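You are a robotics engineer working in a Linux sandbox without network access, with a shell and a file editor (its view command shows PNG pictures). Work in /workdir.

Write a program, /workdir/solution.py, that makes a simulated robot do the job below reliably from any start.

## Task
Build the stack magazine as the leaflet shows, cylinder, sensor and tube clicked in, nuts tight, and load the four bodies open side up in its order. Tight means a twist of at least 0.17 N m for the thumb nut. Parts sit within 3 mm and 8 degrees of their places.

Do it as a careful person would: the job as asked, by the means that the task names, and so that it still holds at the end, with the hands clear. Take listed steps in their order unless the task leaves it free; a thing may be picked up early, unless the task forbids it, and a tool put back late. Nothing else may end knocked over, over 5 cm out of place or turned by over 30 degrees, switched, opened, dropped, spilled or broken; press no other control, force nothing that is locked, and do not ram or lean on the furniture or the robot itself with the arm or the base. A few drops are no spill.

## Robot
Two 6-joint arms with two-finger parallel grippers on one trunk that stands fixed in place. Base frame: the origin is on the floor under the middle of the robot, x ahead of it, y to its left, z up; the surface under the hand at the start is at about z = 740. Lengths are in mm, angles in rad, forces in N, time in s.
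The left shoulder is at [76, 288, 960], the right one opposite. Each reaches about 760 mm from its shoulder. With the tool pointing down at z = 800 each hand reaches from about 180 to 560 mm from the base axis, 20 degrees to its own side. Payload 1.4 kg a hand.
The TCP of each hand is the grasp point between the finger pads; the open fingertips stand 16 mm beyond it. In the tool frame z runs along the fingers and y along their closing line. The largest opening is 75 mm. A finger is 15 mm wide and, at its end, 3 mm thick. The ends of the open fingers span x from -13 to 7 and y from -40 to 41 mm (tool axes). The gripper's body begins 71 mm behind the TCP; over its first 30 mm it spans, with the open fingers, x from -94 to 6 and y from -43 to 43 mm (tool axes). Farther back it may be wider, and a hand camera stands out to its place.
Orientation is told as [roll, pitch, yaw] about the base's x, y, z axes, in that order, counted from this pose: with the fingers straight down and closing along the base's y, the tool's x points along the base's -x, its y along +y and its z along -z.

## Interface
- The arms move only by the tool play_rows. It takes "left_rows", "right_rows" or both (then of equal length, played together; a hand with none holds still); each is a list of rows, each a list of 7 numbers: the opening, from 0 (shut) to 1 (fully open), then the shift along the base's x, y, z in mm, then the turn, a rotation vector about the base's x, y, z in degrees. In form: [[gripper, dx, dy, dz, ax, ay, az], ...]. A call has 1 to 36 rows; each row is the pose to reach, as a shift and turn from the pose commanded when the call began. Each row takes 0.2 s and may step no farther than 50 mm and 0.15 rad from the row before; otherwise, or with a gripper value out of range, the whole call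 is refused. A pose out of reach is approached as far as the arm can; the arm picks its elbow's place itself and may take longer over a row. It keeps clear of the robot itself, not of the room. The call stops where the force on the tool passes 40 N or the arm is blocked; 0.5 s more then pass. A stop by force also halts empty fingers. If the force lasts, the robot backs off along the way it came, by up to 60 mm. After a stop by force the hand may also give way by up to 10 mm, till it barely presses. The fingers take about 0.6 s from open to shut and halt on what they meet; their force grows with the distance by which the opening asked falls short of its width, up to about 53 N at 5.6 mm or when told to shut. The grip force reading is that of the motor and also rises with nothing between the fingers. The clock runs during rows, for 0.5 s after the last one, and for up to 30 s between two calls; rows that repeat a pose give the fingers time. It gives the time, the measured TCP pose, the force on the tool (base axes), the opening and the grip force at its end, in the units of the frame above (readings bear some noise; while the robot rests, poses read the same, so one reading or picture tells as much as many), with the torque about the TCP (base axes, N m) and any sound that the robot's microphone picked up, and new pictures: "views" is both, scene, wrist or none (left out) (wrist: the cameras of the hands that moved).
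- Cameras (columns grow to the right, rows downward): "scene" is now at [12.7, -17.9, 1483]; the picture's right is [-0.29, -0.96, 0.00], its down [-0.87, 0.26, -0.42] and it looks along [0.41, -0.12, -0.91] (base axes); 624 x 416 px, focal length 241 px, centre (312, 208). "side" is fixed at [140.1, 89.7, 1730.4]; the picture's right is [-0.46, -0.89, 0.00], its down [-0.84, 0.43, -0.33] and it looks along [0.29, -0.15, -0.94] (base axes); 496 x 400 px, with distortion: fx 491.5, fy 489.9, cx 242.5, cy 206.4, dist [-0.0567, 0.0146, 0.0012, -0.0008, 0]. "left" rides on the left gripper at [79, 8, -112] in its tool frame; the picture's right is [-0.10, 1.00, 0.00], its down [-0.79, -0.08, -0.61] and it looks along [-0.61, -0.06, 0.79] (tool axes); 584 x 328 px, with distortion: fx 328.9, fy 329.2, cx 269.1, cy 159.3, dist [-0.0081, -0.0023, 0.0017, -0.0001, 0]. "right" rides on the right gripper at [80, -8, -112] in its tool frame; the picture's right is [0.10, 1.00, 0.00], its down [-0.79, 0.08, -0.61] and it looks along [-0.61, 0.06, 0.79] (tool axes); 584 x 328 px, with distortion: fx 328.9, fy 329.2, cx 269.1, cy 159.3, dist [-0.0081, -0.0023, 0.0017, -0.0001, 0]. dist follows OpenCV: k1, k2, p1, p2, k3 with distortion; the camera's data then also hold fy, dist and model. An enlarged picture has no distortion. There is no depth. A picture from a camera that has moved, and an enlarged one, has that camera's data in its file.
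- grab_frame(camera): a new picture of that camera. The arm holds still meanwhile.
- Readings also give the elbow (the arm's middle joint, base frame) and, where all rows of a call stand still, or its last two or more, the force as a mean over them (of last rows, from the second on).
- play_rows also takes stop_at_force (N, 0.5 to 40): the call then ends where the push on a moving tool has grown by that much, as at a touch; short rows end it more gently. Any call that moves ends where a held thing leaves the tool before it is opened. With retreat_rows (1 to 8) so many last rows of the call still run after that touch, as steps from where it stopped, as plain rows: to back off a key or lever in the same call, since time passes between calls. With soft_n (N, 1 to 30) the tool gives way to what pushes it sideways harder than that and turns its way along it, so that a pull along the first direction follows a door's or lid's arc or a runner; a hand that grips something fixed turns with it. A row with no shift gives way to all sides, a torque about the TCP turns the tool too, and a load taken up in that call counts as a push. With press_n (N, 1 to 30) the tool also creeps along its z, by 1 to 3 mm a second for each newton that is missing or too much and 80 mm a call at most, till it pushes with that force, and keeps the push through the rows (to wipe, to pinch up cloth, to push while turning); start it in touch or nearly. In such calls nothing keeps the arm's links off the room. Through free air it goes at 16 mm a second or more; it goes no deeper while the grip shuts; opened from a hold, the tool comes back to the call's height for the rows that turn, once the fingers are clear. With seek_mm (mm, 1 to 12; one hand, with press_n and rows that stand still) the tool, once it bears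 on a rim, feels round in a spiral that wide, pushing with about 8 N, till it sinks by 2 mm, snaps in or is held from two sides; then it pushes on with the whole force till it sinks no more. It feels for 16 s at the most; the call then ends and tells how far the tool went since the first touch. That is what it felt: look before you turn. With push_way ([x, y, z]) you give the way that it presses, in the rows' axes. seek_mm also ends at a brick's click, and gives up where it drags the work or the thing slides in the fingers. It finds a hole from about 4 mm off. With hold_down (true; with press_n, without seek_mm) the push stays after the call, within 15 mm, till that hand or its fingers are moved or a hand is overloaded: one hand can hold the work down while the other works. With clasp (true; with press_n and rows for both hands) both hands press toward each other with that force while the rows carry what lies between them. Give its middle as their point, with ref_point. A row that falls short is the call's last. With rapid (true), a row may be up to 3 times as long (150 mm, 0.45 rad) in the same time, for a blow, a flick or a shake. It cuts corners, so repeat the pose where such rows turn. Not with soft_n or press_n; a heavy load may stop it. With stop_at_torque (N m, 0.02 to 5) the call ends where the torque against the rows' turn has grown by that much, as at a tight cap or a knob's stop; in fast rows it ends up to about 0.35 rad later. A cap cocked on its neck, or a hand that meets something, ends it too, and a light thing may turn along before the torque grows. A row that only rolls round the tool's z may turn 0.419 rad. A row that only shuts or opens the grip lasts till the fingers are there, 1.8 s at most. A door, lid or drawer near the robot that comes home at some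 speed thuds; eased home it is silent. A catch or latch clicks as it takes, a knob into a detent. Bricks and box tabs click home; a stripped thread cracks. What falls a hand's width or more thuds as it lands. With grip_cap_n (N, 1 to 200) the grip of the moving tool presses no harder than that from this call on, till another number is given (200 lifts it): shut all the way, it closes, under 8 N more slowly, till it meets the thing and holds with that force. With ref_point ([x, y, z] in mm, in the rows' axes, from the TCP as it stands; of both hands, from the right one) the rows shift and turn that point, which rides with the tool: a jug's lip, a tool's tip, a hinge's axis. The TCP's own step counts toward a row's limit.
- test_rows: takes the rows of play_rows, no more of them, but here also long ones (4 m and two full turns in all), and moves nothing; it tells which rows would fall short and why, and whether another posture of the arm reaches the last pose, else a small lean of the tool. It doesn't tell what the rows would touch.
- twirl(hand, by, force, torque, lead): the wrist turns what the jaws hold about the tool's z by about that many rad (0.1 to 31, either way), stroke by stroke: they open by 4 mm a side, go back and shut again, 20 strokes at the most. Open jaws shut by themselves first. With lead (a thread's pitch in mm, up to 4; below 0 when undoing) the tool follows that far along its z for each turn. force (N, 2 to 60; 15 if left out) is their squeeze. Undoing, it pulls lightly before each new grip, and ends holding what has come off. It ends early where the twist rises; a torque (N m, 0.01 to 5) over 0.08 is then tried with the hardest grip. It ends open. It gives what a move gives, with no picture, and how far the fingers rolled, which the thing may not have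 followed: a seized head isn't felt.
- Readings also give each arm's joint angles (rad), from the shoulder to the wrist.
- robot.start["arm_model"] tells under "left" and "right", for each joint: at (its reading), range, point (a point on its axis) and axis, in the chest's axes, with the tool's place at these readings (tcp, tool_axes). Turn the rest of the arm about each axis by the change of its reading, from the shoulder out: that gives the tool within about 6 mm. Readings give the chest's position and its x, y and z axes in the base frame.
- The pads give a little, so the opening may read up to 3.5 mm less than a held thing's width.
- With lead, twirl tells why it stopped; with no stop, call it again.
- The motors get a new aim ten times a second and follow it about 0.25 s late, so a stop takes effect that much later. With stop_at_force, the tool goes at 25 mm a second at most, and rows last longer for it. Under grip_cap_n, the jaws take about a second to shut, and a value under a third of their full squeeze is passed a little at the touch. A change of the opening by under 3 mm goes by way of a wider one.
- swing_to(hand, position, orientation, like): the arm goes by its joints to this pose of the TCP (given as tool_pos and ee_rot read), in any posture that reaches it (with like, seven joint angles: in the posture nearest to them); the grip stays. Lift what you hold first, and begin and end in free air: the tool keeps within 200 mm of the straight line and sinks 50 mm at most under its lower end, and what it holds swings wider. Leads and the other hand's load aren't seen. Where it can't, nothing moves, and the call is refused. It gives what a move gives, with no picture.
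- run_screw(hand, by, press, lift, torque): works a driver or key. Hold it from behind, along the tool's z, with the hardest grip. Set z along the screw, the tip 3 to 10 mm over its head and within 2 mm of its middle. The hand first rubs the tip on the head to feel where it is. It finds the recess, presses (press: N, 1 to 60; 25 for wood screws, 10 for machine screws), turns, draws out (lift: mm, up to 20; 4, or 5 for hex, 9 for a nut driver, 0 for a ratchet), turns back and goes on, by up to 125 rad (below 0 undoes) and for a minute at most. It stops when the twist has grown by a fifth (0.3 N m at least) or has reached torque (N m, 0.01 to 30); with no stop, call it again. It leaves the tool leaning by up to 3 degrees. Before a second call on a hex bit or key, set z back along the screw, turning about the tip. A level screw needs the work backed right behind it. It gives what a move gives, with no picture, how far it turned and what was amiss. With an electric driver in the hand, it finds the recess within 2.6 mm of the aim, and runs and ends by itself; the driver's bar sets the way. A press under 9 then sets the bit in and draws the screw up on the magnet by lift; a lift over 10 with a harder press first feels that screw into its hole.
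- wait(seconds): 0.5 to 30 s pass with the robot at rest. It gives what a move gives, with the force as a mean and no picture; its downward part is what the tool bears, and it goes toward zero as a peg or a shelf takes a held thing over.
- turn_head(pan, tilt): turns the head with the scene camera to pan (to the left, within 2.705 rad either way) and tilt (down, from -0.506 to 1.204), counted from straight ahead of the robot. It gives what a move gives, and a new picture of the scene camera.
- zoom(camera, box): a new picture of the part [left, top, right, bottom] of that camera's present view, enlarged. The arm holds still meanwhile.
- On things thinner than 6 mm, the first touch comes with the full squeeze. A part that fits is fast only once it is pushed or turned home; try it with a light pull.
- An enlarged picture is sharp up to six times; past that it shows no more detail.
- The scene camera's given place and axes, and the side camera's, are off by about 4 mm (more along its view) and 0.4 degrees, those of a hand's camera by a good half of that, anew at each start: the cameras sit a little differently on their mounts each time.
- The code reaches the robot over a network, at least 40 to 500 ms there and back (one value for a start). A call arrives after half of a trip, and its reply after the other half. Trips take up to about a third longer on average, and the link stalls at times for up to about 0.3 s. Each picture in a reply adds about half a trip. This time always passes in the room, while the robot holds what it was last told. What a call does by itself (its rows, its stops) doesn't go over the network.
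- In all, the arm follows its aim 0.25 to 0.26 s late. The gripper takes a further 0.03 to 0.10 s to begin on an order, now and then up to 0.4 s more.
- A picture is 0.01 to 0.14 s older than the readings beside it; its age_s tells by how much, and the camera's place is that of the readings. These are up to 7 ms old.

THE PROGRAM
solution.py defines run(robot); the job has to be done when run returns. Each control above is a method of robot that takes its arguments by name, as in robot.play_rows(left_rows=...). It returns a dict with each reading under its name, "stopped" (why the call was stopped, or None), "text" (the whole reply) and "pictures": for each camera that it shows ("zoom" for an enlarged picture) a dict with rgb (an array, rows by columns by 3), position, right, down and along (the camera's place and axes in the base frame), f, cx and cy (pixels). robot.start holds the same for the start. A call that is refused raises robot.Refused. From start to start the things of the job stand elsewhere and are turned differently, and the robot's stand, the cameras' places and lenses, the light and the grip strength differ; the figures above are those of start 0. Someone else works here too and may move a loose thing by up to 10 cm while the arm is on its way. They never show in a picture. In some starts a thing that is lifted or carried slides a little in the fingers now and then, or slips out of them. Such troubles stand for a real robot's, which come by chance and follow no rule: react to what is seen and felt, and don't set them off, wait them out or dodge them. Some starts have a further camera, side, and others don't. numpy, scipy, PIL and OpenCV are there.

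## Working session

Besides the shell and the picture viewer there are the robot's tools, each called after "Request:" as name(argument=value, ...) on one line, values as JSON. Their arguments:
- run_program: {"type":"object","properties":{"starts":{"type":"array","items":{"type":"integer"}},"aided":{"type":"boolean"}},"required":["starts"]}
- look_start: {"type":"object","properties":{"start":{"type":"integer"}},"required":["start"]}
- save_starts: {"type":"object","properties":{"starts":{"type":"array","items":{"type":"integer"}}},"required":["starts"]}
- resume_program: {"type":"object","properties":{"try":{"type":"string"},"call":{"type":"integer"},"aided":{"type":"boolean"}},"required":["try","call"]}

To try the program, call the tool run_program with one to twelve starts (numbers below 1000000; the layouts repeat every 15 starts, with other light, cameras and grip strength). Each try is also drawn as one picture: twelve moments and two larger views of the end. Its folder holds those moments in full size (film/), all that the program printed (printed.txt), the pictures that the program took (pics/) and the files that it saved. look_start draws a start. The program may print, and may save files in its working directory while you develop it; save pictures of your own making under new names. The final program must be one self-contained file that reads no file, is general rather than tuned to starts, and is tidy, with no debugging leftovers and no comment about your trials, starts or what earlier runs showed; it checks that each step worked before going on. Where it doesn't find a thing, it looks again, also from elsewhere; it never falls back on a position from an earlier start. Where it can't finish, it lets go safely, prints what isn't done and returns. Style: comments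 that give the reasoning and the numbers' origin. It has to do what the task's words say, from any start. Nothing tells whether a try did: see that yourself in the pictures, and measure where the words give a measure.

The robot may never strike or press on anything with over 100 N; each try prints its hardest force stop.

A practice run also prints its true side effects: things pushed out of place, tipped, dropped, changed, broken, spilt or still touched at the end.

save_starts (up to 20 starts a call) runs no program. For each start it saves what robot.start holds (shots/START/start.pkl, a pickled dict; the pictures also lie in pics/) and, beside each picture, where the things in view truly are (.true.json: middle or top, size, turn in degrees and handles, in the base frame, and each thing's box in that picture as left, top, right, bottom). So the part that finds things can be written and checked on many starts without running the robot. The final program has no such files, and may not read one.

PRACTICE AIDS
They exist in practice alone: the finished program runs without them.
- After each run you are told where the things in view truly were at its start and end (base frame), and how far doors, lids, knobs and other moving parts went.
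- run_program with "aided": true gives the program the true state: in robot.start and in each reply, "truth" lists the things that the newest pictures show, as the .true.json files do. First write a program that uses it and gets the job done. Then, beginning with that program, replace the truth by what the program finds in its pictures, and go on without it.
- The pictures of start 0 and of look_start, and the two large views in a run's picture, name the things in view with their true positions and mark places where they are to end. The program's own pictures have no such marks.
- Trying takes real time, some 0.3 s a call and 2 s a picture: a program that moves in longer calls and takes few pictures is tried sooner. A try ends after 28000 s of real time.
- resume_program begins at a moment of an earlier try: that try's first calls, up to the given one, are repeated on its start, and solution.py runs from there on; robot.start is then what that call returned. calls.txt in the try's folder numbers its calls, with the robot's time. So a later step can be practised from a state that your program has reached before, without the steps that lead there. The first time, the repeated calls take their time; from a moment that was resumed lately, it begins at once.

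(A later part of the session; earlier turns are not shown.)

```bash
cd /workdir; cat src/70_robot.py src/75_cell.py
```

```text
# ---------------------------------------------------------------------------
# The robot: cameras that measure, and arms that go where the belief says they truly are.
# ---------------------------------------------------------------------------

class Camera:
    """A camera whose true place differs from its reading by unknowns of the belief."""

    def __init__(self, cell, name):
        self.cell, self.name, self.belief = cell, name, cell.belief
        self.view = View(cell.robot.start["pictures"][name])  # the newest whole picture

    def frame(self):
        self.view = View(self.cell.robot.grab_frame(camera=self.name)["pictures"][self.name])
        return self.view

    def close_up(self, points, margin):
        """An enlarged picture of these points in the camera's frame, and margin mm round them."""
        pixels = self.view.project(points) + 0.5
        size = self.view.size
        span = np.ptp(pixels, axis=0) + 2 * margin * self.view.f / points[:, 2].mean()
        span = size * np.clip((span / size).max(), 1 / 6, 1)  # past six times there is no more detail
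        corner = np.clip((pixels.min(0) + pixels.max(0) - span) / 2, 0, size - span)
        box = [float(v) for v in (*corner, *(corner + span))]
        return View(self.cell.robot.zoom(camera=self.name, box=box)["pictures"]["zoom"])

    def fit(self, view, thing, loose=spread(0.15, 0.1 * DEG), doubt=None):
        """Fits a thing where the belief expects it; loose is how far it may be off besides.
        It is sought within doubt mm, or as far off and as much turned as the belief allows."""
        eye, eye_slopes = self.eye(view)
        guess, back = inv(eye) @ thing.place, inv(thing.place)
        slopes = adjoint(back) @ (thing.slopes() - eye_slopes)
        cov = slopes @ self.belief.cov @ slopes.T + loose
        joined = [seat.part for seat in self.cell.seats if seat.done and seat.part.host is thing]
        others = [(shape, back @ place) for shape, place in self.cell.items([thing, *joined], (eye[:3, 3], thing))]
        fit = Fit(view, thing.shape, guess, cov, lambda place: [(shape, place @ p) for shape, p in others] + self.own_items(),
                  [(part.shape, part.seat) for part in joined])
        fit.slopes, fit.expected, fit.thing = slopes, cov, thing
        up, step = back[:3, 2], 6 / thing.kind.radius  # a step turns the thing's ends by 6 mm
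        steps = 0 if doubt else min(round(2.5 * np.sqrt(up @ cov[3:, 3:] @ up) / step), 9)
        doubt = doubt or 3 * np.sqrt(np.linalg.eigvalsh(cov[:3, :3]).max()) + 2
        fit.search(doubt * view.f[0] / max(guess[2, 3], 60), np.outer(np.arange(-steps, steps + 1) * step, up))
        return fit.refine([width for width in (4, 2.5, 1.5, 0.8, 0.4) if width < max(2, doubt / 3)])

    def believe(self, fit):
        def miss():
            return pose_step(inv(fit.thing.place) @ self.eye(fit.view)[0] @ fit.place)

        self.belief.absorb(fit.slopes, fit.expected, fit.cov, miss)


class Head(Camera):
    def __init__(self, cell):
        super().__init__(cell, "scene")
        self.block = self.belief.add((4, 4, 7, 0.4 * DEG, 0.4 * DEG, 0.4 * DEG))  # as the task tells

    def eye(self, view):
        """The camera's true pose, and how it moves in the room with each unknown."""
        eye = view.pose @ step_pose(self.belief.mean[self.block])
        slopes = np.zeros((6, len(self.belief.mean)))
        slopes[:, self.block] = adjoint(eye)
        return eye, slopes

    def own_items(self):
        return []

    def mosaic(self, pan):
        """The table and the leaflet in one large picture, put together from nine enlarged ones."""
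        robot = self.cell.robot
        self.view = View(robot.turn_head(pan=pan, tilt=0.9)["pictures"]["scene"])
        self.belief.fade(self.block, 1, [1.5] * 3 + [0.15 * DEG] * 3)  # the neck doesn't repeat exactly
        tile = self.view.size / 4
        nearest = self.view.project(apply(inv(self.view.pose), (200, 0, TABLE_Z)))
        corner = np.clip(np.rint(nearest - tile * (1.5, 3)), 0, tile)
        tiles = [[robot.zoom(camera="scene", box=(np.tile(corner + tile * (i, j), 2) + (0, 0, *tile)).tolist())
                  ["pictures"]["zoom"] for i in range(3)] for j in range(3)]
        return View({**tiles[0][0], "rgb": np.vstack([np.hstack([t["rgb"] for t in row]) for row in tiles])})


class Arm(Camera):
    """An arm with its hand and camera.

    Its readings miss the truth by up to 6 degrees. A zero error and a slight gain error in each
    joint and a shift of its foot explain that but for a rest of about 0.8 mm and 0.15 degrees,
    which is new after each move (backlash, mostly) and four times as large while it presses.
    The sizes of all these errors were fitted to pictures of things whose places were known.
    """

    MIDDLE = np.array([0, 0.6, 1.4, 1.0, 0, 0])  # a usual posture, from which the gain errors count
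    ZEROS, GAINS = np.array([1, 1.2, 1.2, 2.5, 2, 3.3]) * DEG, np.array([-5, 0, -9, -10, 5, 0]) / 1000
    REST = np.array([0.8, 0.8, 0.6, 0.15 * DEG, 0.15 * DEG, 0.15 * DEG])

    def __init__(self, cell, hand):
        super().__init__(cell, hand)
        self.zeros, self.gains, self.foot, self.rest = map(
            self.belief.add, (self.ZEROS, [0.008] * 6, [25.0] * 3, self.REST))
        self.belief.mean[self.gains] = self.GAINS
        self.take(cell.robot.start)
        # In the first posture the errors nearly cancel at the fingertips.
        slopes = adjoint(pose(-self.reading[:3, 3])) @ self.slopes(self.reading)
        self.belief.observe(slopes[:3], (self.reading - self.tool)[:3, 3], (5, 5, 3))
        start, model = cell.robot.start, cell.robot.start["arm_model"][hand]
        tool = (pose(start["chest position"], np.transpose(start["chest axes"]))
                @ pose(model["tcp"], np.transpose(model["tool_axes"])))
        self.given_mount = self.mount = step_pose(pose_step(inv(tool) @ self.view.pose))
        self.opening = FULL_OPENING  # as ordered
        self.held = None  # the thing in the fingers
        self.taken = self.grip = None  # its pose in the tool's frame: as taken, and as last seen
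        self.clicked = self.calibrated = False
        self.errand, self.mishaps = PARKS[hand], []  # where it last went, and where that ended in trouble

    def take(self, reply):
        self.reply = reply
        axes = Rotation.from_euler("xyz", reply[self.name + "_ee_rot"]).as_matrix() @ DOWN
        self.reading = pose(reply[self.name + "_tool_pos"], axes)
        self.width = reply[self.name + "_gripper_width"]

    def true(self, reading):
        angles, points, axes = posture(self.name, reading)
        mean = self.belief.mean
        tool = bend(reading, points, axes, mean[self.zeros] + mean[self.gains] * (angles - self.MIDDLE))
        return shifted(tool, mean[self.foot]) @ step_pose(mean[self.rest])

    def reading_for(self, tool):
        reading = tool
        for _ in range(4):
            reading = reading @ inv(self.true(reading)) @ tool
        return reading

    @property
    def tool(self):
        return self.true(self.reading)

    def slopes(self, reading):
        """How the hand moves in the room with each of the belief's unknowns."""
        tool = self.true(reading)
        angles = posture(self.name, reading)[0]
        _, points, axes = posture(self.name, shifted(tool, -self.belief.mean[self.foot]))
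        slopes = np.zeros((6, len(self.belief.mean)))
        slopes[:, self.zeros] = np.c_[np.cross(points + self.belief.mean[self.foot], axes), axes].T
        slopes[:, self.gains] = slopes[:, self.zeros] * (angles - self.MIDDLE)
        slopes[:3, self.foot] = np.eye(3)
        slopes[:, self.rest] = adjoint(tool)
        return slopes

    def eye(self, view):
        reading = view.pose @ inv(self.given_mount)
        return self.true(reading) @ self.mount, self.slopes(reading)

    def own_items(self, held=True):
        items = [(cached_hand(round(self.width)), inv(self.mount))]
        if held and self.held:
            items.append((self.held.shape, inv(self.mount) @ self.grip))
        return items

    def find_fingers(self):
        """Measures where the camera sits on the hand, by the outline of the open fingers."""
        cov = adjoint(self.given_mount) @ spread((2, 2, 3), 0.25 * DEG) @ adjoint(self.given_mount).T
        fit = Fit(self.view, hand_shape(FULL_OPENING), inv(self.given_mount), cov)
        fit.search(20).refine([2, 1, 0.6, 0.4])
        if fit.support > 0.65:
            self.mount = inv(fit.place)
        return fit.support > 0.65

    def look_at_held(self, view, doubt):
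        """Measures how the held thing lies in the fingers. The pads centre it and square it."""
        cov = spread(np.multiply((1, 0.3, 1), doubt), np.multiply((0.5, 1.5, 0.5), doubt * DEG))
        cov = adjoint(inv(self.taken)) @ cov @ adjoint(inv(self.taken)).T
        fit = Fit(view, self.held.shape, inv(self.mount) @ self.taken, cov, lambda _: self.own_items(False))
        return fit.search((2 + 2 * doubt) * view.f[0] / 140).refine([1.5, 0.8, 0.4, 0.25])

    def joints(self, tools):
        """The joints' readings at these true poses, but for the small errors."""
        mean = self.belief.mean
        return posture(self.name, pose(-mean[self.foot]) @ tools)[0] - mean[self.zeros]

    def slack(self, tools):
        """How far (rad) the tightest joint is from its end; below zero the pose is out of reach.
        Each 2 mm that are left of the arm's length, or beside the robot's own body, count as 0.01 rad."""
        angles = self.joints(tools)
        room = np.minimum(angles - JOINT_LOW, JOINT_HIGH - angles).min(-1)
        bent = angles[..., 2] - FOREARM_BEND + min(self.belief.mean[self.zeros[2]], 0)
        length = UPPER_ARM * FOREARM / (UPPER_ARM + FOREARM) * bent * np.abs(bent) / 2
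        return np.minimum(room, np.minimum(0.025 + length / 200, 0.05 + trunk_room(self.name, tools) / 200))

    def dislike(self, tools):
        """A cost for poses like those at which something went wrong, so that a new try differs."""
        cost = np.zeros(np.shape(tools)[:-2])
        for mishap in self.mishaps:
            far = ((tools - mishap)[..., :2, 3] ** 2).sum(-1) / 50 ** 2
            turned = ((tools - mishap)[..., :3, :3] ** 2).sum((-1, -2)) / 0.5 ** 2
            cost += np.exp(-far - turned)
        return cost

    def call(self, control, **arguments):
        reply = getattr(self.cell.robot, control)(**arguments)
        for arm in self.cell.arms:
            arm.take(reply)
        self.belief.fade(self.rest, 0, self.REST)
        self.clicked |= "snap" in reply.get("heard", "")
        if self.name in reply.get("pictures", {}):
            self.view = View(reply["pictures"][self.name])
            self.reading = self.view.pose @ inv(self.given_mount)  # steadier than the tool's own reading
        return reply

    def play(self, steps, **options):
        """Plays rows, each a shift and a rotation vector."""
        rows = [[float(v) for v in (self.opening / FULL_OPENING, *step[:3], *step[3:] / DEG)] for step in steps]
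        reply = self.call("play_rows", **{self.name + "_rows": rows}, **options)
        if self.held and self.width < 4:
            thing, self.held = self.held, None
            raise Trouble(f"the {thing.name} has slipped out of the fingers")
        return reply

    def play_poses(self, readings, origin, **options):
        """Goes from the reading origin through the others. An arm that counts as blocked right at
        its goal only sticks in its joints."""
        stopped = self.play([row_to(origin, reading) for reading in readings], **options)["stopped"]
        if (stopped and "blocked" not in stopped) or norm((self.reading - readings[-1])[:3, 3]) > 20:
            raise Trouble(f"the {self.name} arm was held up ({stopped or 'short of its goal'})")

    def follow(self, path, pace=30.0, look=False, **options):
        """Moves along true poses at up to pace mm a row, easing in and out."""
        path = [self.reading] + [self.reading_for(tool) for tool in path]
        steps = [pose_step(inv(a) @ b) for a, b in zip(path, path[1:])]
        # Rows may turn by 0.15 rad, so 0.1 rad counts as much as 30 mm.
        marks = np.cumsum([0] + [max(norm(s[:3]), 300 * norm(s[3:]), 1e-3) for s in steps])
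        count = int(np.ceil(marks[-1] / pace)) + 2 * (marks[-1] > 10)
        speeds = np.minimum(np.minimum(np.arange(count) + 1, count - np.arange(count)), 3)
        poses = []
        for mark in np.cumsum(speeds) / speeds.sum() * marks[-1]:
            k = min(np.searchsorted(marks, mark), len(steps))
            poses.append(between(path[k - 1], path[k], (mark - marks[k - 1]) / (marks[k] - marks[k - 1])))
        origin, most = path[0], min(int(840 / pace), 35)  # rows in one call, for under half a turn
        while poses:
            batch, poses = poses[:most], poses[most:]
            if poses or not look:
                self.play_poses(batch, origin, **options)
            else:  # one more row lets it come to rest for the picture
                self.play_poses(batch + batch[-1:], origin, views="wrist", **options)
            origin = batch[-1]

    def settle(self, tool):
        """Comes down on a pose from 9 mm above it, and takes a picture.

        A joint sticks till its aim is about 2 mm off at the tool. A shrinking circle leaves every
        joint in the middle of that band, so the arm ends within about 0.4 mm of its usual miss.
        """
        shift, turn = gap(self.tool, tool)
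        if shift > 25 or turn > 0.1:
            self.follow([shifted(tool, 9 * EZ)], pace=12)
        heights = np.r_[5, np.linspace(9, 7, 8), 5.5, 4, 2.5, 1.3, 0.4, 0]
        radii = np.r_[1.5, np.linspace(3, 0, 8), np.zeros(6)]
        way = radii[:, None] * np.resize(spokes(EZ, 5), (len(radii), 3)) + np.outer(heights, EZ)
        self.play_poses([self.reading_for(shifted(tool, step)) for step in way], self.reading, views="wrist")

    def press(self, force, seconds, **options):
        """Pushes straight down. The push stays till the arm is moved or eased."""
        way = unit((self.reading_for(shifted(self.tool, -5 * EZ)) - self.reading)[:3, 3])
        self.play(np.zeros((round(seconds / 0.2), 6)), press_n=force, push_way=way.tolist(), **options)
        self.belief.fade(self.rest, 0, 4 * self.REST)

    def ease(self):
        """Takes a push off again; the soft arm's aim lies a millimetre deeper for each newton of it."""
        self.press(1, 1.2)

    def open(self, opening, **options):
        self.opening = min(opening, FULL_OPENING)
        return self.play(np.zeros((2, 6)), **options)

    def raised(self, tool, height, least=0.04):
        """The pose that much higher, drawn back toward the shoulder if the reach is too short."""
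        tool = shifted(tool, height * EZ)
        back = unit((SHOULDERS[self.name] - tool[:3, 3]) * [1, 1, 0])
        options = [shifted(tool, back * k) for k in range(0, 200, 5)]
        slack = self.slack(options)
        return options[np.argmax(slack >= min(least, slack.max()))]

    def vantage(self, point, roll, height):
        """A pose above a point, or as near to that as the arm gets, with the hand rolled so far."""
        out = unit((point - SHOULDERS[self.name]) * [1, 1, 0])
        axes = rot(np.arctan2(out[1], out[0]) * EZ) @ rot(-15 * DEG * EY) @ rot(roll * EZ) @ DOWN
        return self.raised(pose(point - 10 * out, axes), height, 0.15)

    def climb(self, tool, relief, points):
        """Poses that lead up from this one till these points of the hand are well clear of everything."""
        poses = [tool]
        while relief.clearance(poses[-1], ((), (), points)) < 6 and len(poses) < 50:
            poses.append(self.raised(tool, 6 * len(poses)))
        return poses

    def way_across(self, start, end, relief, points):
        """Poses from start to end with all joints turning evenly, so that each of them is in reach.
        They are well clear of the things, and no nearer to the robot or the wall than need be."""
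        zeros, foot = self.belief.mean[self.zeros], self.belief.mean[self.foot]
        ends = self.joints(np.array([start, end]))
        low, high = np.minimum(ends, JOINT_LOW + 0.06), np.maximum(ends, JOINT_HIGH - 0.06)
        for detour in detours():
            stops = ends[0], *np.clip(ends + detour, low, high), ends[1]
            angles = np.vstack([np.linspace(a, b, int(np.abs(b - a).max() / 0.04) + 2) for a, b in zip(stops, stops[1:])])
            tools = pose(foot) @ tool_at(self.name, angles + zeros)
            room = np.minimum(trunk_room(self.name, tool_at(self.name, angles)),
                              self.cell.wall - 20 - apply(tools, points)[..., 1].max(-1))
            if relief.clearance(tools, ((), (), points)).min() > 3 and room.min() > min(0, room[0], room[-1]) - 3:
                return tools
        raise Trouble(f"the {self.name} arm finds no free way")

    def travel(self, goal, headroom=0, **options):
        """Goes up, across and down to goal, clear of all that is known and of whatever else may
        stand headroom mm high. The other arm makes room first."""
        for other in self.cell.arms:
            if other is not self and goal is not PARKS[self.name]:
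                other.park()
        self.errand = goal
        relief = Relief(self.cell.items() + self.cell.easel, headroom)
        points = np.vstack(cached_points(round(max(self.opening, self.width))))
        if self.held:
            points = np.r_[points, apply(self.grip, self.held.shape.corners)]
        up, down = self.climb(self.tool, relief, points), self.climb(goal, relief, points)
        across = self.way_across(up[-1], down[-1], relief, points)
        # The errors also change a little with the posture, in ways that the belief doesn't model.
        change = np.sqrt(norm(self.joints(goal) - self.joints(self.tool)))
        self.belief.fade(np.r_[self.zeros, self.foot], 1, np.multiply([0.12 * DEG] * 6 + [1] * 3, change))
        self.follow([*up[1:], *across, *down[::-1]], **options)

    def park(self):
        """Goes home, over the highest that a stray part could stand: the tube on the bridge."""
        if gap(self.tool, PARKS[self.name])[0] > 50:
            self.travel(PARKS[self.name], headroom=135)

    def viewpoint(self, eyes, target):
        """The handiest pose that puts the camera at one of these eyes (the first are the best) with
        the target above the fingers in its picture, and what that costs."""
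        angles = itertools.product(range(0, 360, 15), range(-20, 41, 10), range(-30, 31, 15))
        axes = Rotation.from_euler("ZYX", list(angles), degrees=True).as_matrix() @ DOWN
        tools = np.tile(np.eye(4), (len(eyes), len(axes), 1, 1))
        tools[..., :3, :3], tools[..., :3, 3] = axes, eyes[:, None] - axes @ self.mount[:3, 3]
        points = np.einsum("ei,aij->eaj", target - eyes, axes @ self.mount[:3, :3])
        share = self.view.project(points) / self.view.size
        good = (np.abs(share - (0.47, 0.24)) < (0.3, 0.1)).all(-1) & (self.slack(tools) > 0.1)
        if good.any():
            good[good] = self.cell.relief().clearance(tools[good], ((), (), np.vstack(cached_points(FULL_OPENING)))) > 0
        costs = np.linalg.norm(tools - self.tool, axis=-2) @ (1, 0, 1, 0.01) + np.linspace(0, 1, len(eyes))[:, None]
        costs += 3 * self.dislike(tools)
        best = np.unravel_index(np.where(good, costs, np.inf).argmin(), good.shape)
        return tools[best], costs[best] if good.any() else np.inf


def row_to(origin, goal):
    return np.r_[goal[:3, 3] - origin[:3, 3], rotvec(goal @ inv(origin))]


@functools.lru_cache(None)
def cached_hand(opening):
    return hand_shape(opening)


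@functools.lru_cache(None)
def cached_points(opening):
    return hand_points(opening)


class Cell:
    """The robot and all that it knows of its table."""

    def __init__(self, robot):
        self.robot, self.belief = robot, Belief()
        self.head = Head(self)
        self.arms = [Arm(self, hand) for hand in HANDS]
        self.things, self.seats = [], []
        self.base = self.table_front = None
        self.wall = 420.0  # the y of the wall on the left; till it is seen, just beyond the arm
        self.easel = []  # the shape and pose of the leaflet's stand, once it is found

    @property
    def fixtures(self):
        wall = Shape(1000)
        wall.box((0, 1100), (self.wall - 5, 800), (0, 900), "white")
        return self.easel + [(wall, pose(TABLE_Z * EZ))]

    def loose(self, name=None):
        """The parts (of that name) that are still to be fitted."""
        return [t for t in self.things if t is not self.base and not (t.host or t.lost) and name in (None, t.name)]

    def parts_of(self, thing):
        """The shapes of a thing and of all that is fitted to it, with their poses in its frame."""
        return [(thing.shape, pose())] + [(t.shape, t.seat) for t in self.things if t.host is thing]

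    def items(self, without=(), near=None):
        """Shapes and poses of the things that aren't held; with near = (eye, thing), only of
        those that may hide that thing or show right behind it."""
        held = [arm.held for arm in self.arms]
        things = [t for t in self.things if t not in without and t not in held and not (t.host or t).lost]
        if near:
            eye, target = near[0], near[1].place[:3, 3]
            line = target + np.outer(np.linspace(-0.1, 0.2, 7), eye - target)
            things = [t for t in things if np.linalg.norm((line - t.place[:3, 3])[:, :2], axis=1).min()
                      < t.kind.radius + near[1].kind.radius + 10]
        return [(t.shape, t.place) for t in things]

    def relief(self, without=None):
        return Relief(self.items([without]) + self.fixtures)
```

```bash
cd /workdir; cat src/80_plan.py src/30_parts.py
```

```text
# ---------------------------------------------------------------------------
# Planning: which hand takes a part, how, and by way of which spot on the table.
# ---------------------------------------------------------------------------

PAD = np.array([-1.0, 0.0, 10.0])  # the point of the pads that takes hold, 6 mm from their end
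ROOM_TO_TAKE, ROOM_TO_LEAVE = 14.0, 8.0  # how much wider than the part the fingers stand
LEAST_SLACK, SEAT_SLACK = 0.05, 0.08  # rad; lining up at a seat takes more
STOP_COST = 3.0  # setting a part down on the way counts as much as leaning by 40 degrees twice


class Grips:
    """Ways to hold a part: the tool's poses in the part's frame, each with a width and a cost.

    The hand may lean about its closing line, which is what gives it the reach for far things, and
    take hold a little higher to clear what is beneath. up is the upward direction in the part's
    frame where it is taken; where it is left upright, the hand leans by lean at most.
    """

    def __init__(self, holds, up=EZ, lean=55 * DEG, rises=(0, 1.5, 3, 4.5)):
        tools, widths, costs = [], [], []
        for (point, axis, width, cost), way, angle in itertools.product(holds, (1, -1), range(-55, 56, 5)):
            y = way * axis
            z = rot(angle * DEG * y) @ -EZ
            if abs(angle) * DEG > lean or up @ z > -np.cos(56 * DEG) or abs(up @ y) > 0.2:
                continue
            axes = np.c_[np.cross(y, z), y, z]
            for rise in rises:
                tools.append(pose(point + rise * unit(up + EZ) - axes @ PAD, axes))
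                widths.append(width)
                costs.append(cost + rise / 10)
        self.tools, self.widths, self.costs = np.reshape(tools, (-1, 4, 4)), np.array(widths), np.array(costs)

    def rate(self, arm, places, relief=None, seat=None):
        """The cost of each grip at each of the part's places, on the table or at a seat: infinite
        if out of reach or blocked."""
        hover, room, least = (seat.depth + 15, ROOM_TO_LEAVE, SEAT_SLACK) if seat else (35, ROOM_TO_TAKE, LEAST_SLACK)
        tools = np.asarray(places)[..., None, :, :] @ self.tools
        slack = np.minimum(arm.slack(tools), arm.slack(pose(hover * EZ) @ tools) + 0.02)
        lean = np.arccos(np.clip(-tools[..., 2, 2], -1, 1))
        costs = np.where(slack > least, (lean / (35 * DEG)) ** 2 + 0.06 / np.maximum(slack, 0.01), np.inf)
        costs += arm.dislike(tools)
        for width in set(self.widths) if relief else ():
            chosen = np.isfinite(costs) & (self.widths == width)
            if chosen.any():
                clear = relief.clearance(tools[chosen], cached_points(min(width + room, FULL_OPENING))) >= 0
                costs[chosen] += np.where(clear, 0, np.inf)
        return costs


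class Move:
    """One hand takes a thing with the tool at hold (in the thing's frame) and leaves it at goal."""

    def __init__(self, arm, thing, hold, width, goal, cost):
        self.arm, self.thing, self.hold, self.width, self.goal, self.cost = arm, thing, hold, width, goal, cost
        self.path = [thing.place, goal]


def cheapest(moves):
    return min(filter(None, moves), key=lambda move: move.cost, default=None)


def alike(thing):
    """The poses that a thing may be said to have, all with the same side up."""
    places = thing.place @ thing.kind.spins
    return places[np.linalg.norm(places[:, 2, :3] - places[0, 2, :3], axis=1) < 0.1]


def plan_move(cell, thing, goal, seat=None):
    """The best move of a thing to goal, which is that seat's place or one on the table; or None."""
    here, there = alike(thing), goal @ (seat or thing.kind).spins
    up = here[0, 2, :3]
    grips = Grips(seat.holds, up, seat.lean) if seat else Grips(thing.kind.holds, up)
    reliefs = cell.relief(), cell.relief(without=thing)
    best = None
    for arm in cell.arms if len(grips.tools) else ():
        take, leave = grips.rate(arm, here, reliefs[0]), grips.rate(arm, there, reliefs[1], seat)
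        costs = take.min(0) + leave.min(0) + grips.costs
        k = costs.argmin()
        if costs[k] < (best.cost if best else np.inf):
            spin = inv(thing.place) @ here[take[:, k].argmin()]
            best = Move(arm, thing, spin @ grips.tools[k], grips.widths[k],
                        there[leave[:, k].argmin()] @ inv(spin), costs[k])
    return best


def free_places(cell, thing, lane):
    """Upright poses on the table, by spot and turn, and how much room each leaves round the thing."""
    spots = itertools.product(np.arange(cell.table_front + 25, 570, 25), np.arange(-420, cell.wall - 100, 30))
    places = np.array([flat_pose(x, y, TABLE_Z, 0) for x, y in spots])[:, None] @ KINDS["nut"].spins
    rim = apply(places, thing.shape.corners[::3].tolist() + [(0, 0, 0)])
    ground = Shape(1000)
    if lane is not None:
        ground.prism(lane, TABLE_Z, TABLE_Z + 1, "table")
    room = Relief(cell.items([thing]) + cell.fixtures + [(ground, pose())]).distance(rim).min(-1)
    room[rim[..., 0].min(-1) < cell.table_front + 15] = 0
    return places[room.max(1) > 20], room[room.max(1) > 20]


def plan_stop(cell, thing, goal, seat, lane=None):
    """The best move of a thing to a free spot, from where it is to go on to goal; or None."""
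    places, room = free_places(cell, thing, lane)
    here = alike(thing)
    first = Grips(thing.kind.holds, here[0, 2, :3], rises=(1.5, 4.5))
    second = Grips(seat.holds, EZ, seat.lean, rises=(0,))
    legs, relief = np.full((2, *room.shape), np.inf), cell.relief()
    for arm in cell.arms if len(first.tools) else ():
        take = first.rate(arm, here, relief).min(0) + first.costs
        leave = second.rate(arm, goal @ seat.spins, seat=seat).min(0) + second.costs
        for leg, grips, end in zip(legs, (first, second), (take, leave)):
            if np.isfinite(end).any():
                np.minimum(leg, (grips.rate(arm, places) + end).min(-1), out=leg)
    # Turns that leave the thing the same needn't be the same for both legs.
    legs = legs.reshape(2, len(places), len(thing.kind.spins), -1).min(2)
    places, room = places[:, :legs.shape[2]], room[:, :legs.shape[2]]
    # Where one stop won't do, the thing comes nearer to the ground that both hands share.
    nearer = 4 * STOP_COST + np.linalg.norm(places[..., :2, 3] - (cell.table_front, 0), axis=-1) / 50
    costs = legs[0] + np.minimum(legs[1], nearer) + np.where(room > 20, (35 / np.maximum(room, 1)) ** 2, np.inf)
    for k in np.argsort(costs, axis=None)[:12]:
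        move = np.isfinite(costs.flat[k]) and plan_move(cell, thing, places.reshape(-1, 4, 4)[k])
        if move:
            move.cost = costs.flat[k] + STOP_COST
            return move
    return None


def lane_of(move):
    """The outline of the ground that a thing and the hand's low parts sweep along a move's path."""
    hand = apply(move.hold, np.vstack(cached_points(move.width + ROOM_TO_TAKE)))
    points = apply(move.path, np.r_[move.thing.shape.corners, hand]).reshape(-1, 3)
    return outline_of(points[points[:, 2] < TABLE_Z + 65])


def in_lane(cell, move):
    """The parts that are in the way of that move, the nearest to the robot first."""
    lane, now = lane_of(move), outline_of(move.thing.corners)
    things = [t for t in cell.loose() if t is not move.thing
              and beside(lane, t.corners) < min(18, beside(now, t.corners) - 1)]
    return sorted(things, key=lambda t: t.place[0, 3])


def plan_aside(cell, move, base_place):
    """A move of one of the parts that are in another move's way."""
    for thing in in_lane(cell, move):
        seat = next(seat for seat in cell.seats if seat.name == thing.name and not seat.part)
        aside = plan_stop(cell, thing, base_place @ seat.pose, seat, lane_of(move))
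        if aside:
            return aside
    raise Trouble(f"no hand can get at the {move.thing.name}")


def plan_step(cell, seat):
    """The next move toward filling a seat, and whether it ends there."""
    goal, things = cell.base.place @ seat.pose, cell.loose(seat.name)
    direct = cheapest(plan_move(cell, thing, goal, seat) for thing in things)
    if direct and direct.cost < STOP_COST + 1.5:
        return direct, True
    move = cheapest([direct] + [plan_stop(cell, thing, goal, seat) for thing in things])
    if move:
        return move, move is direct
    # Neighbours are in the way of the grip that would be the best without them.
    wishes = []
    for thing, arm in itertools.product(things, cell.arms):
        here = alike(thing)
        grips = Grips(thing.kind.holds, here[0, 2, :3])
        relief = Relief([(t.shape, t.place) for t in cell.things if t is thing or t not in cell.loose()] + cell.fixtures)
        costs = grips.rate(arm, here, relief) + grips.costs
        wishes += [Move(arm, thing, inv(thing.place) @ here[j] @ grips.tools[k], grips.widths[k], thing.place, costs[j, k])
                   for j, k in np.argwhere(np.isfinite(costs))]
    if not wishes:
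        raise Trouble(f"the {seat.name} is out of reach")
    return plan_aside(cell, cheapest(wishes), cell.base.place), False


def nut_slack(cell, places):
    """How well the studs can be reached from straight above, with the base at each of these places."""
    rolls = KINDS["nut"].spins @ pose(axes=DOWN)
    slack = [[arm.slack(places[:, None] @ pose((*stud, STUD_TOP + 20)) @ rolls) for arm in cell.arms] for stud in STUDS]
    return np.sort(slack)[..., -10].max(1).min(0)  # over more than half a turn of the hand


def towed(place, post, way):
    """The base's pose after one post has been pulled by way; it swings in behind like a trailer.

    Its friction against turning acts as if it stood on a ring of 50 mm radius.
    """
    lever = place[:3, :3] @ (*post, 0)
    angle = wrap(np.arctan2(lever[1], lever[0]) - np.arctan2(way[1], way[0]))
    left = 2 * np.arctan(np.tan(angle / 2) * np.exp(-norm(way) * norm(post) / (50 ** 2 + norm(post) ** 2)))
    return shifted(place, lever + way) @ flat_pose(0, 0, 0, left - angle) @ pose((-post[0], -post[1], 0))


def efforts_at(cell, places):
    """What each part costs with the base at each of these places: as it lies now, and set aside."""
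    efforts = {}
    for seat in (seat for seat in cell.seats if not seat.part):
        grips = Grips(seat.holds, EZ, seat.lean, rises=(0,))
        goals = (places @ seat.pose)[:, None] @ seat.spins
        leave = np.array([grips.rate(arm, goals, seat=seat).min(1) + grips.costs for arm in cell.arms])
        for thing in [t for t in cell.loose(seat.name) if t not in efforts][:1]:
            take = np.array([grips.rate(arm, alike(thing)).min(0) for arm in cell.arms])
            stop = leave.min((0, 2)) + STOP_COST + 1
            efforts[thing] = np.minimum((take[:, None] + leave).min((0, 2)), stop), stop
    return efforts


def plan_drag(cell):
    """The drag that brings the base to where the job takes the least effort; None if it may stay."""
    base = cell.base
    post = min(STUDS, key=lambda post: apply(base.place, (*post, 0))[0])
    ways = np.array([(0, 0, 0), *itertools.product(range(-260, 21, 12), range(-300, 301, 15), [0])], float)
    ways = ways[ways @ base.place[:3, :3] @ (*post, 0) >= 0]  # a trailer can't be pushed
    places = np.array([towed(base.place, post, way) for way in ways])
    corners, fixtures = apply(places, base.shape.corners), Relief(cell.fixtures)
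    room = np.minimum(corners[..., 0].min(1) - cell.table_front, fixtures.distance(corners).min(1) - 60)
    # Less is asked of the place where it stands than of one to aim at, as a drag ends a little off.
    spare = np.where(ways.any(1), 1, 0)
    good = (room > -20 + 22 * spare) & (nut_slack(cell, places) > SEAT_SLACK + 0.01 + 0.04 * spare)
    ways, places = ways[good], places[good]
    efforts = efforts_at(cell, places)
    moves = [Move(None, base, None, 0, base.place, sum(e[0][0] for e in efforts.values()) - 2)] if good[0] else []
    grips = Grips([hold for hold in base.kind.holds if hold[0][:2] == post], rises=(0,))
    relief = Relief([(t.shape, t.place) for t in cell.things if t not in cell.loose()] + cell.fixtures)
    for arm in cell.arms:
        costs = grips.rate(arm, base.place, relief) + grips.rate(arm, places)
        for k in np.flatnonzero(np.isfinite(costs.min(1)) & ways.any(1)):
            move = Move(arm, base, grips.tools[costs[k].argmin()], 16, places[k], costs[k].min())
            count = int(norm(ways[k]) / 20) + 1
            move.path = [towed(base.place, post, ways[k] * step / count) for step in range(count + 1)]
            aside = in_lane(cell, move)
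            move.cost += norm(ways[k]) / 100 + sum(e[t in aside][k] for t, e in efforts.items())
            room = fixtures.distance(apply(move.path, base.shape.corners)).min(1)
            if room.min() > min(35, room[0] - 3):  # its far corner swings out toward the leaflet
                moves.append(move)
    if not moves or cheapest(moves).cost == np.inf:
        raise Trouble("there is no way to bring the base within reach")
    return cheapest(moves) if cheapest(moves).arm else None


# ---------------------------------------------------------------------------
# The parts, measured by fitting these shapes to close pictures from many sides. Each has its
# origin under its middle. Rounded edges make boxes look 0.3 to 0.4 mm smaller all round.
# ---------------------------------------------------------------------------

STUDS = ((-45.0, 58.0), (-45.0, -58.0))
STUD_TOP = 63.0


def add_pocket(shape, x, y, floor, top):
    """Four 4 mm walls with a lead-in chamfer round the given inner span."""
    for axis, span, ends in ((0, x, y), (1, (y[0] - 4, y[1] + 4), x)):
        for end, way in zip(ends, (-1, 1)):
            shape.prism([(end, floor), (end + 4 * way, floor), (end + 4 * way, top),
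                         (end + 1.2 * way, top), (end, top - 1.75)], *span, "black", axis)


def base_shape():
    """+x points to the cylinder's end, +y to the sensor's side."""
    s = Shape(3.0)
    s.box((-121.4, 121.4), (-69.3, 69.3), (1.0, 8.2), "metal")
    s.box((-120, 117.3), (-29, 29), (8.2, 12.7), "metal")
    for way in (-1, 1):
        y = sorted((21.3 * way, 28.7 * way))
        s.box((-73.7, 35.0), y, (12.7, 37.4), "black")
        s.box((-119.85, -73.7), y, (12.7, 19.35), "black")
    for x, y in STUDS:
        s.rod((x, y, 8.2), 29.6, 7.9, "metal")
        s.rod((x, y, 37.8), 24.2, 2.97, "metal")
    s.box((-120, -113.3), (-20.7, 20.7), (12.7, 23.6), "black")
    s.box((31.6, 35.2), (-21.3, 21.3), (12.7, 23.6), "black")
    s.box((36, 116.7), (-15.45, 15.45), (12.7, 18.45), "metal")
    add_pocket(s, (39.5, 112.3), (-11.4, 11.4), 18.45, 24.75)
    add_pocket(s, (-110.6, -85.6), (37.5, 54.45), 8.2, 15.65)
    s.box((25, 95.1), (-55.1, -41), (8.2, 8.25), "label")
    return s


def pusher_shape():
    s = Shape(1.5)
    s.box((-26.7, 5.9), (-19.75, 19.75), (0.3, 21.6), "white")
    s.box((5.9, 26.8), (-19.8, 19.8), (0.3, 12.8), "white")
    s.bore((18, 0, 4), 8.8, 4.72, "hole")
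    return s


def cylinder_shape():
    """The rod points along -x; the pin under its brass end enters the pusher's hole."""
    s = Shape(1.5)
    for x in ((-24.1, -10.7), (33.7, 47.1)):
        s.box(x, (-10.75, 10.75), (0.4, 21.5), "metal")
    for x in (-17.5, 40.5):
        s.rod((x, 0, 21.5), 8.9, 4.5, "metal")
        s.rod((x, 0, 30.4), 1.4, 4.55, "blue")
        s.bore((x, 0, 30.4), 1.4, 3.35, "hole")
    s.rod((-10.7, 0, 11), 44.4, 9.0, "metal", EX)
    s.rod((-37.7, 0, 11), 13.6, 3.0, "metal", EX)
    s.box((-47.3, -37.7), (-4.7, 4.7), (8.4, 14.8), "brass")
    s.rod((-42.5, 0, 2.2), 6.2, 3.35, "metal")
    return s


def sensor_shape():
    """The red window is on the -y face."""
    s = Shape(1.2)
    s.box((-11.7, 11.7), (-7.7, 7.7), (0.4, 33.6), "yellow")
    s.rod((0, 0, 33.6), 8.0, 3.8, "metal")
    s.box((-6.9, 6.9), (-8.3, -7.7), (16, 30), "red")
    return s


def bridge_shape():
    s = Shape(2.5)
    x, y, cut = 27.85, 69.9, 6.4
    s.prism([(x, y - cut), (x - cut, y), (cut - x, y), (-x, y - cut),
             (-x, cut - y), (cut - x, -y), (x - cut, -y), (x, cut - y)], 0.2, 13.9, "black")
    s.bore((0, 0, 5), 8.9, 24.5, "black")
    s.bore((0, 0, 0.2), 4.9, 21.4, "black")
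    for way in (-1, 1):
        s.bore((0, 58 * way, 0.2), 13.7, 3.6, "black")
    return s


def nut_shape():
    s = Shape(1.0)
    for bottom, height, radius in ((1.1, 9.9, 10.95), (11, 1, 10)):  # its edges are chamfered
        s.rod((0, 0, bottom), height, radius, "brass")
        s.bore((0, 0, bottom), height, 3.35, "hole")
    return s


def tube_shape():
    s = Shape(2.0, clear=True)
    s.rod((0, 0, 0), 84, 24, "clear")
    s.bore((0, 0, 0), 84, 21.8, "clear")
    return s


def body_shape(colour):
    s = Shape(1.5)
    s.rod((0, 0, 0.2), 24.7, 20, colour)
    s.bore((0, 0, 4), 20.9, 17.3, "hole")
    s.rod((0, 0, 4), 20.7, 12.4, colour)
    s.bore((0, 0, 4), 20.7, 10.85, "hole")
    return s


class Kind:
    """A kind of part: its shape, how many turns about its upright leave it the same, and its holds.

    A hold is the point to put the pads on, the line along which they close, the width there and
    a cost. Holds that cost 1 or more serve only to move the part about on the table.
    """

    def __init__(self, shape, symmetry, *holds, tumbles=(EY, 2 * EY)):
        self.shape, self.holds = shape, holds
        self.spins = np.array([flat_pose(0, 0, 0, 2 * np.pi * k / symmetry) for k in range(symmetry)])
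        self.height = shape.corners[:, 2].max()
        self.radius = np.linalg.norm(shape.corners[:, :2], axis=1).max()
        # The attitudes in which it can lie, upright first, with its middle over the origin.
        self.rests = [pose()]
        for turn in tumbles:
            axes = rot(np.multiply(turn, np.pi / 2))
            corners = shape.corners @ axes.T
            self.rests.append(pose(-np.r_[corners.mean(0)[:2], corners[:, 2].min()], axes))


ROUND = 18  # round parts are planned for in steps of 20 degrees
BODY_COLOURS = ("purple", "yellow", "teal")
KINDS = {
    # The posts under the studs are the base's only handles that a hand can lean away from.
    "base": Kind(base_shape(), 1, *(((*stud, 24), axis, 16, 0) for stud in STUDS for axis in spokes(EZ, 24)[:12]),
                 tumbles=()),
    # In the channel there is room for the fingers only on the pusher's high block.
    "pusher": Kind(pusher_shape(), 1, ((-10.4, 0, 20.5), EX, 33, 0), ((0, 0, 8), EX, 54, 1.2),
                   ((-5, 0, 9), EY, 40, 1), tumbles=(EX, -EX, -EY, 2 * EX)),
    "cylinder": Kind(cylinder_shape(), 1, ((40.4, 0, 16), EY, 22, 0), ((-17.4, 0, 16), EY, 22, 0.3),
                     ((11.5, 0, 9), EY, 18, 1), ((-17.5, 0, 28), EX, 9, 4), ((40.5, 0, 28), EX, 9, 4),
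                     tumbles=(EX, -EX)),
    "sensor": Kind(sensor_shape(), 1, ((0, 0, 21), EX, 24, 0), ((0, 0, 21), EY, 16, 0.2),
                   tumbles=(EX, -EX, EY, -EY)),
    "bridge": Kind(bridge_shape(), 2, ((0, 0, 8), EX, 56, 0), tumbles=(2 * EX,)),
    "nut": Kind(nut_shape(), ROUND, ((0, 0, 8), EY, 22, 0), tumbles=(EY,)),
    "tube": Kind(tube_shape(), ROUND, ((0, 0, 40), EY, 48, 0), tumbles=(EY,)),
    # The fingers don't fit into the tube, so they leave a body's lower half free.
    **{colour + " body": Kind(body_shape(colour), ROUND, ((0, 0, 20), EY, 40, 0), ((0, 0, 10), EY, 40, 1))
       for colour in BODY_COLOURS},
}


class Seat:
    """Where a part belongs in the base's frame.

    It meets its guides depth mm higher up, and goes in if it lies within play mm there. The hand
    may lean by so many degrees while it brings it.
    """

    def __init__(self, name, position, depth, play, lean):
        self.name, self.pose, self.depth, self.play, self.lean = name, pose(position), depth, play, lean * DEG
        self.holds = [hold for hold in KINDS[name].holds if hold[3] < 1]
        self.spins = KINDS[name].spins
        self.clicks = name in ("cylinder", "sensor", "tube")
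        self.part = None  # the thing that has been brought here
        self.done = False


def seats_for(colours):
    """The leaflet's steps 2 to 11, with bodies of these colours.

    A nut's seat is where its thread begins, a body's is where the hand lets it fall.
    """
    seats = [Seat("pusher", (2.5, 0, 12.5), 25, 0.8, 35), Seat("cylinder", (64.4, 0, 18.45), 6.3, 0.6, 25),
             Seat("sensor", (-98.1, 46, 8.2), 7.5, 0.6, 25), Seat("bridge", (-45, 0, 38), 25, 0.5, 30),
             *(Seat("nut", (*stud, 58), 5, 0.5, 0) for stud in STUDS), Seat("tube", (-45, 0, 42.3), 9.6, 0.6, 25),
             *(Seat(colour + " body", (-45, 0, 116.3), 10, 0.8, 35) for colour in colours)]
    # A body tips toward one finger as they part. The first one, which has to pass between the
    # channel's walls, may only tip along the channel, or its edge can catch on one of them.
    seats[7].spins = seats[7].spins[np.abs(seats[7].spins[:, 0, 1]) > 0.85]
    return seats
```

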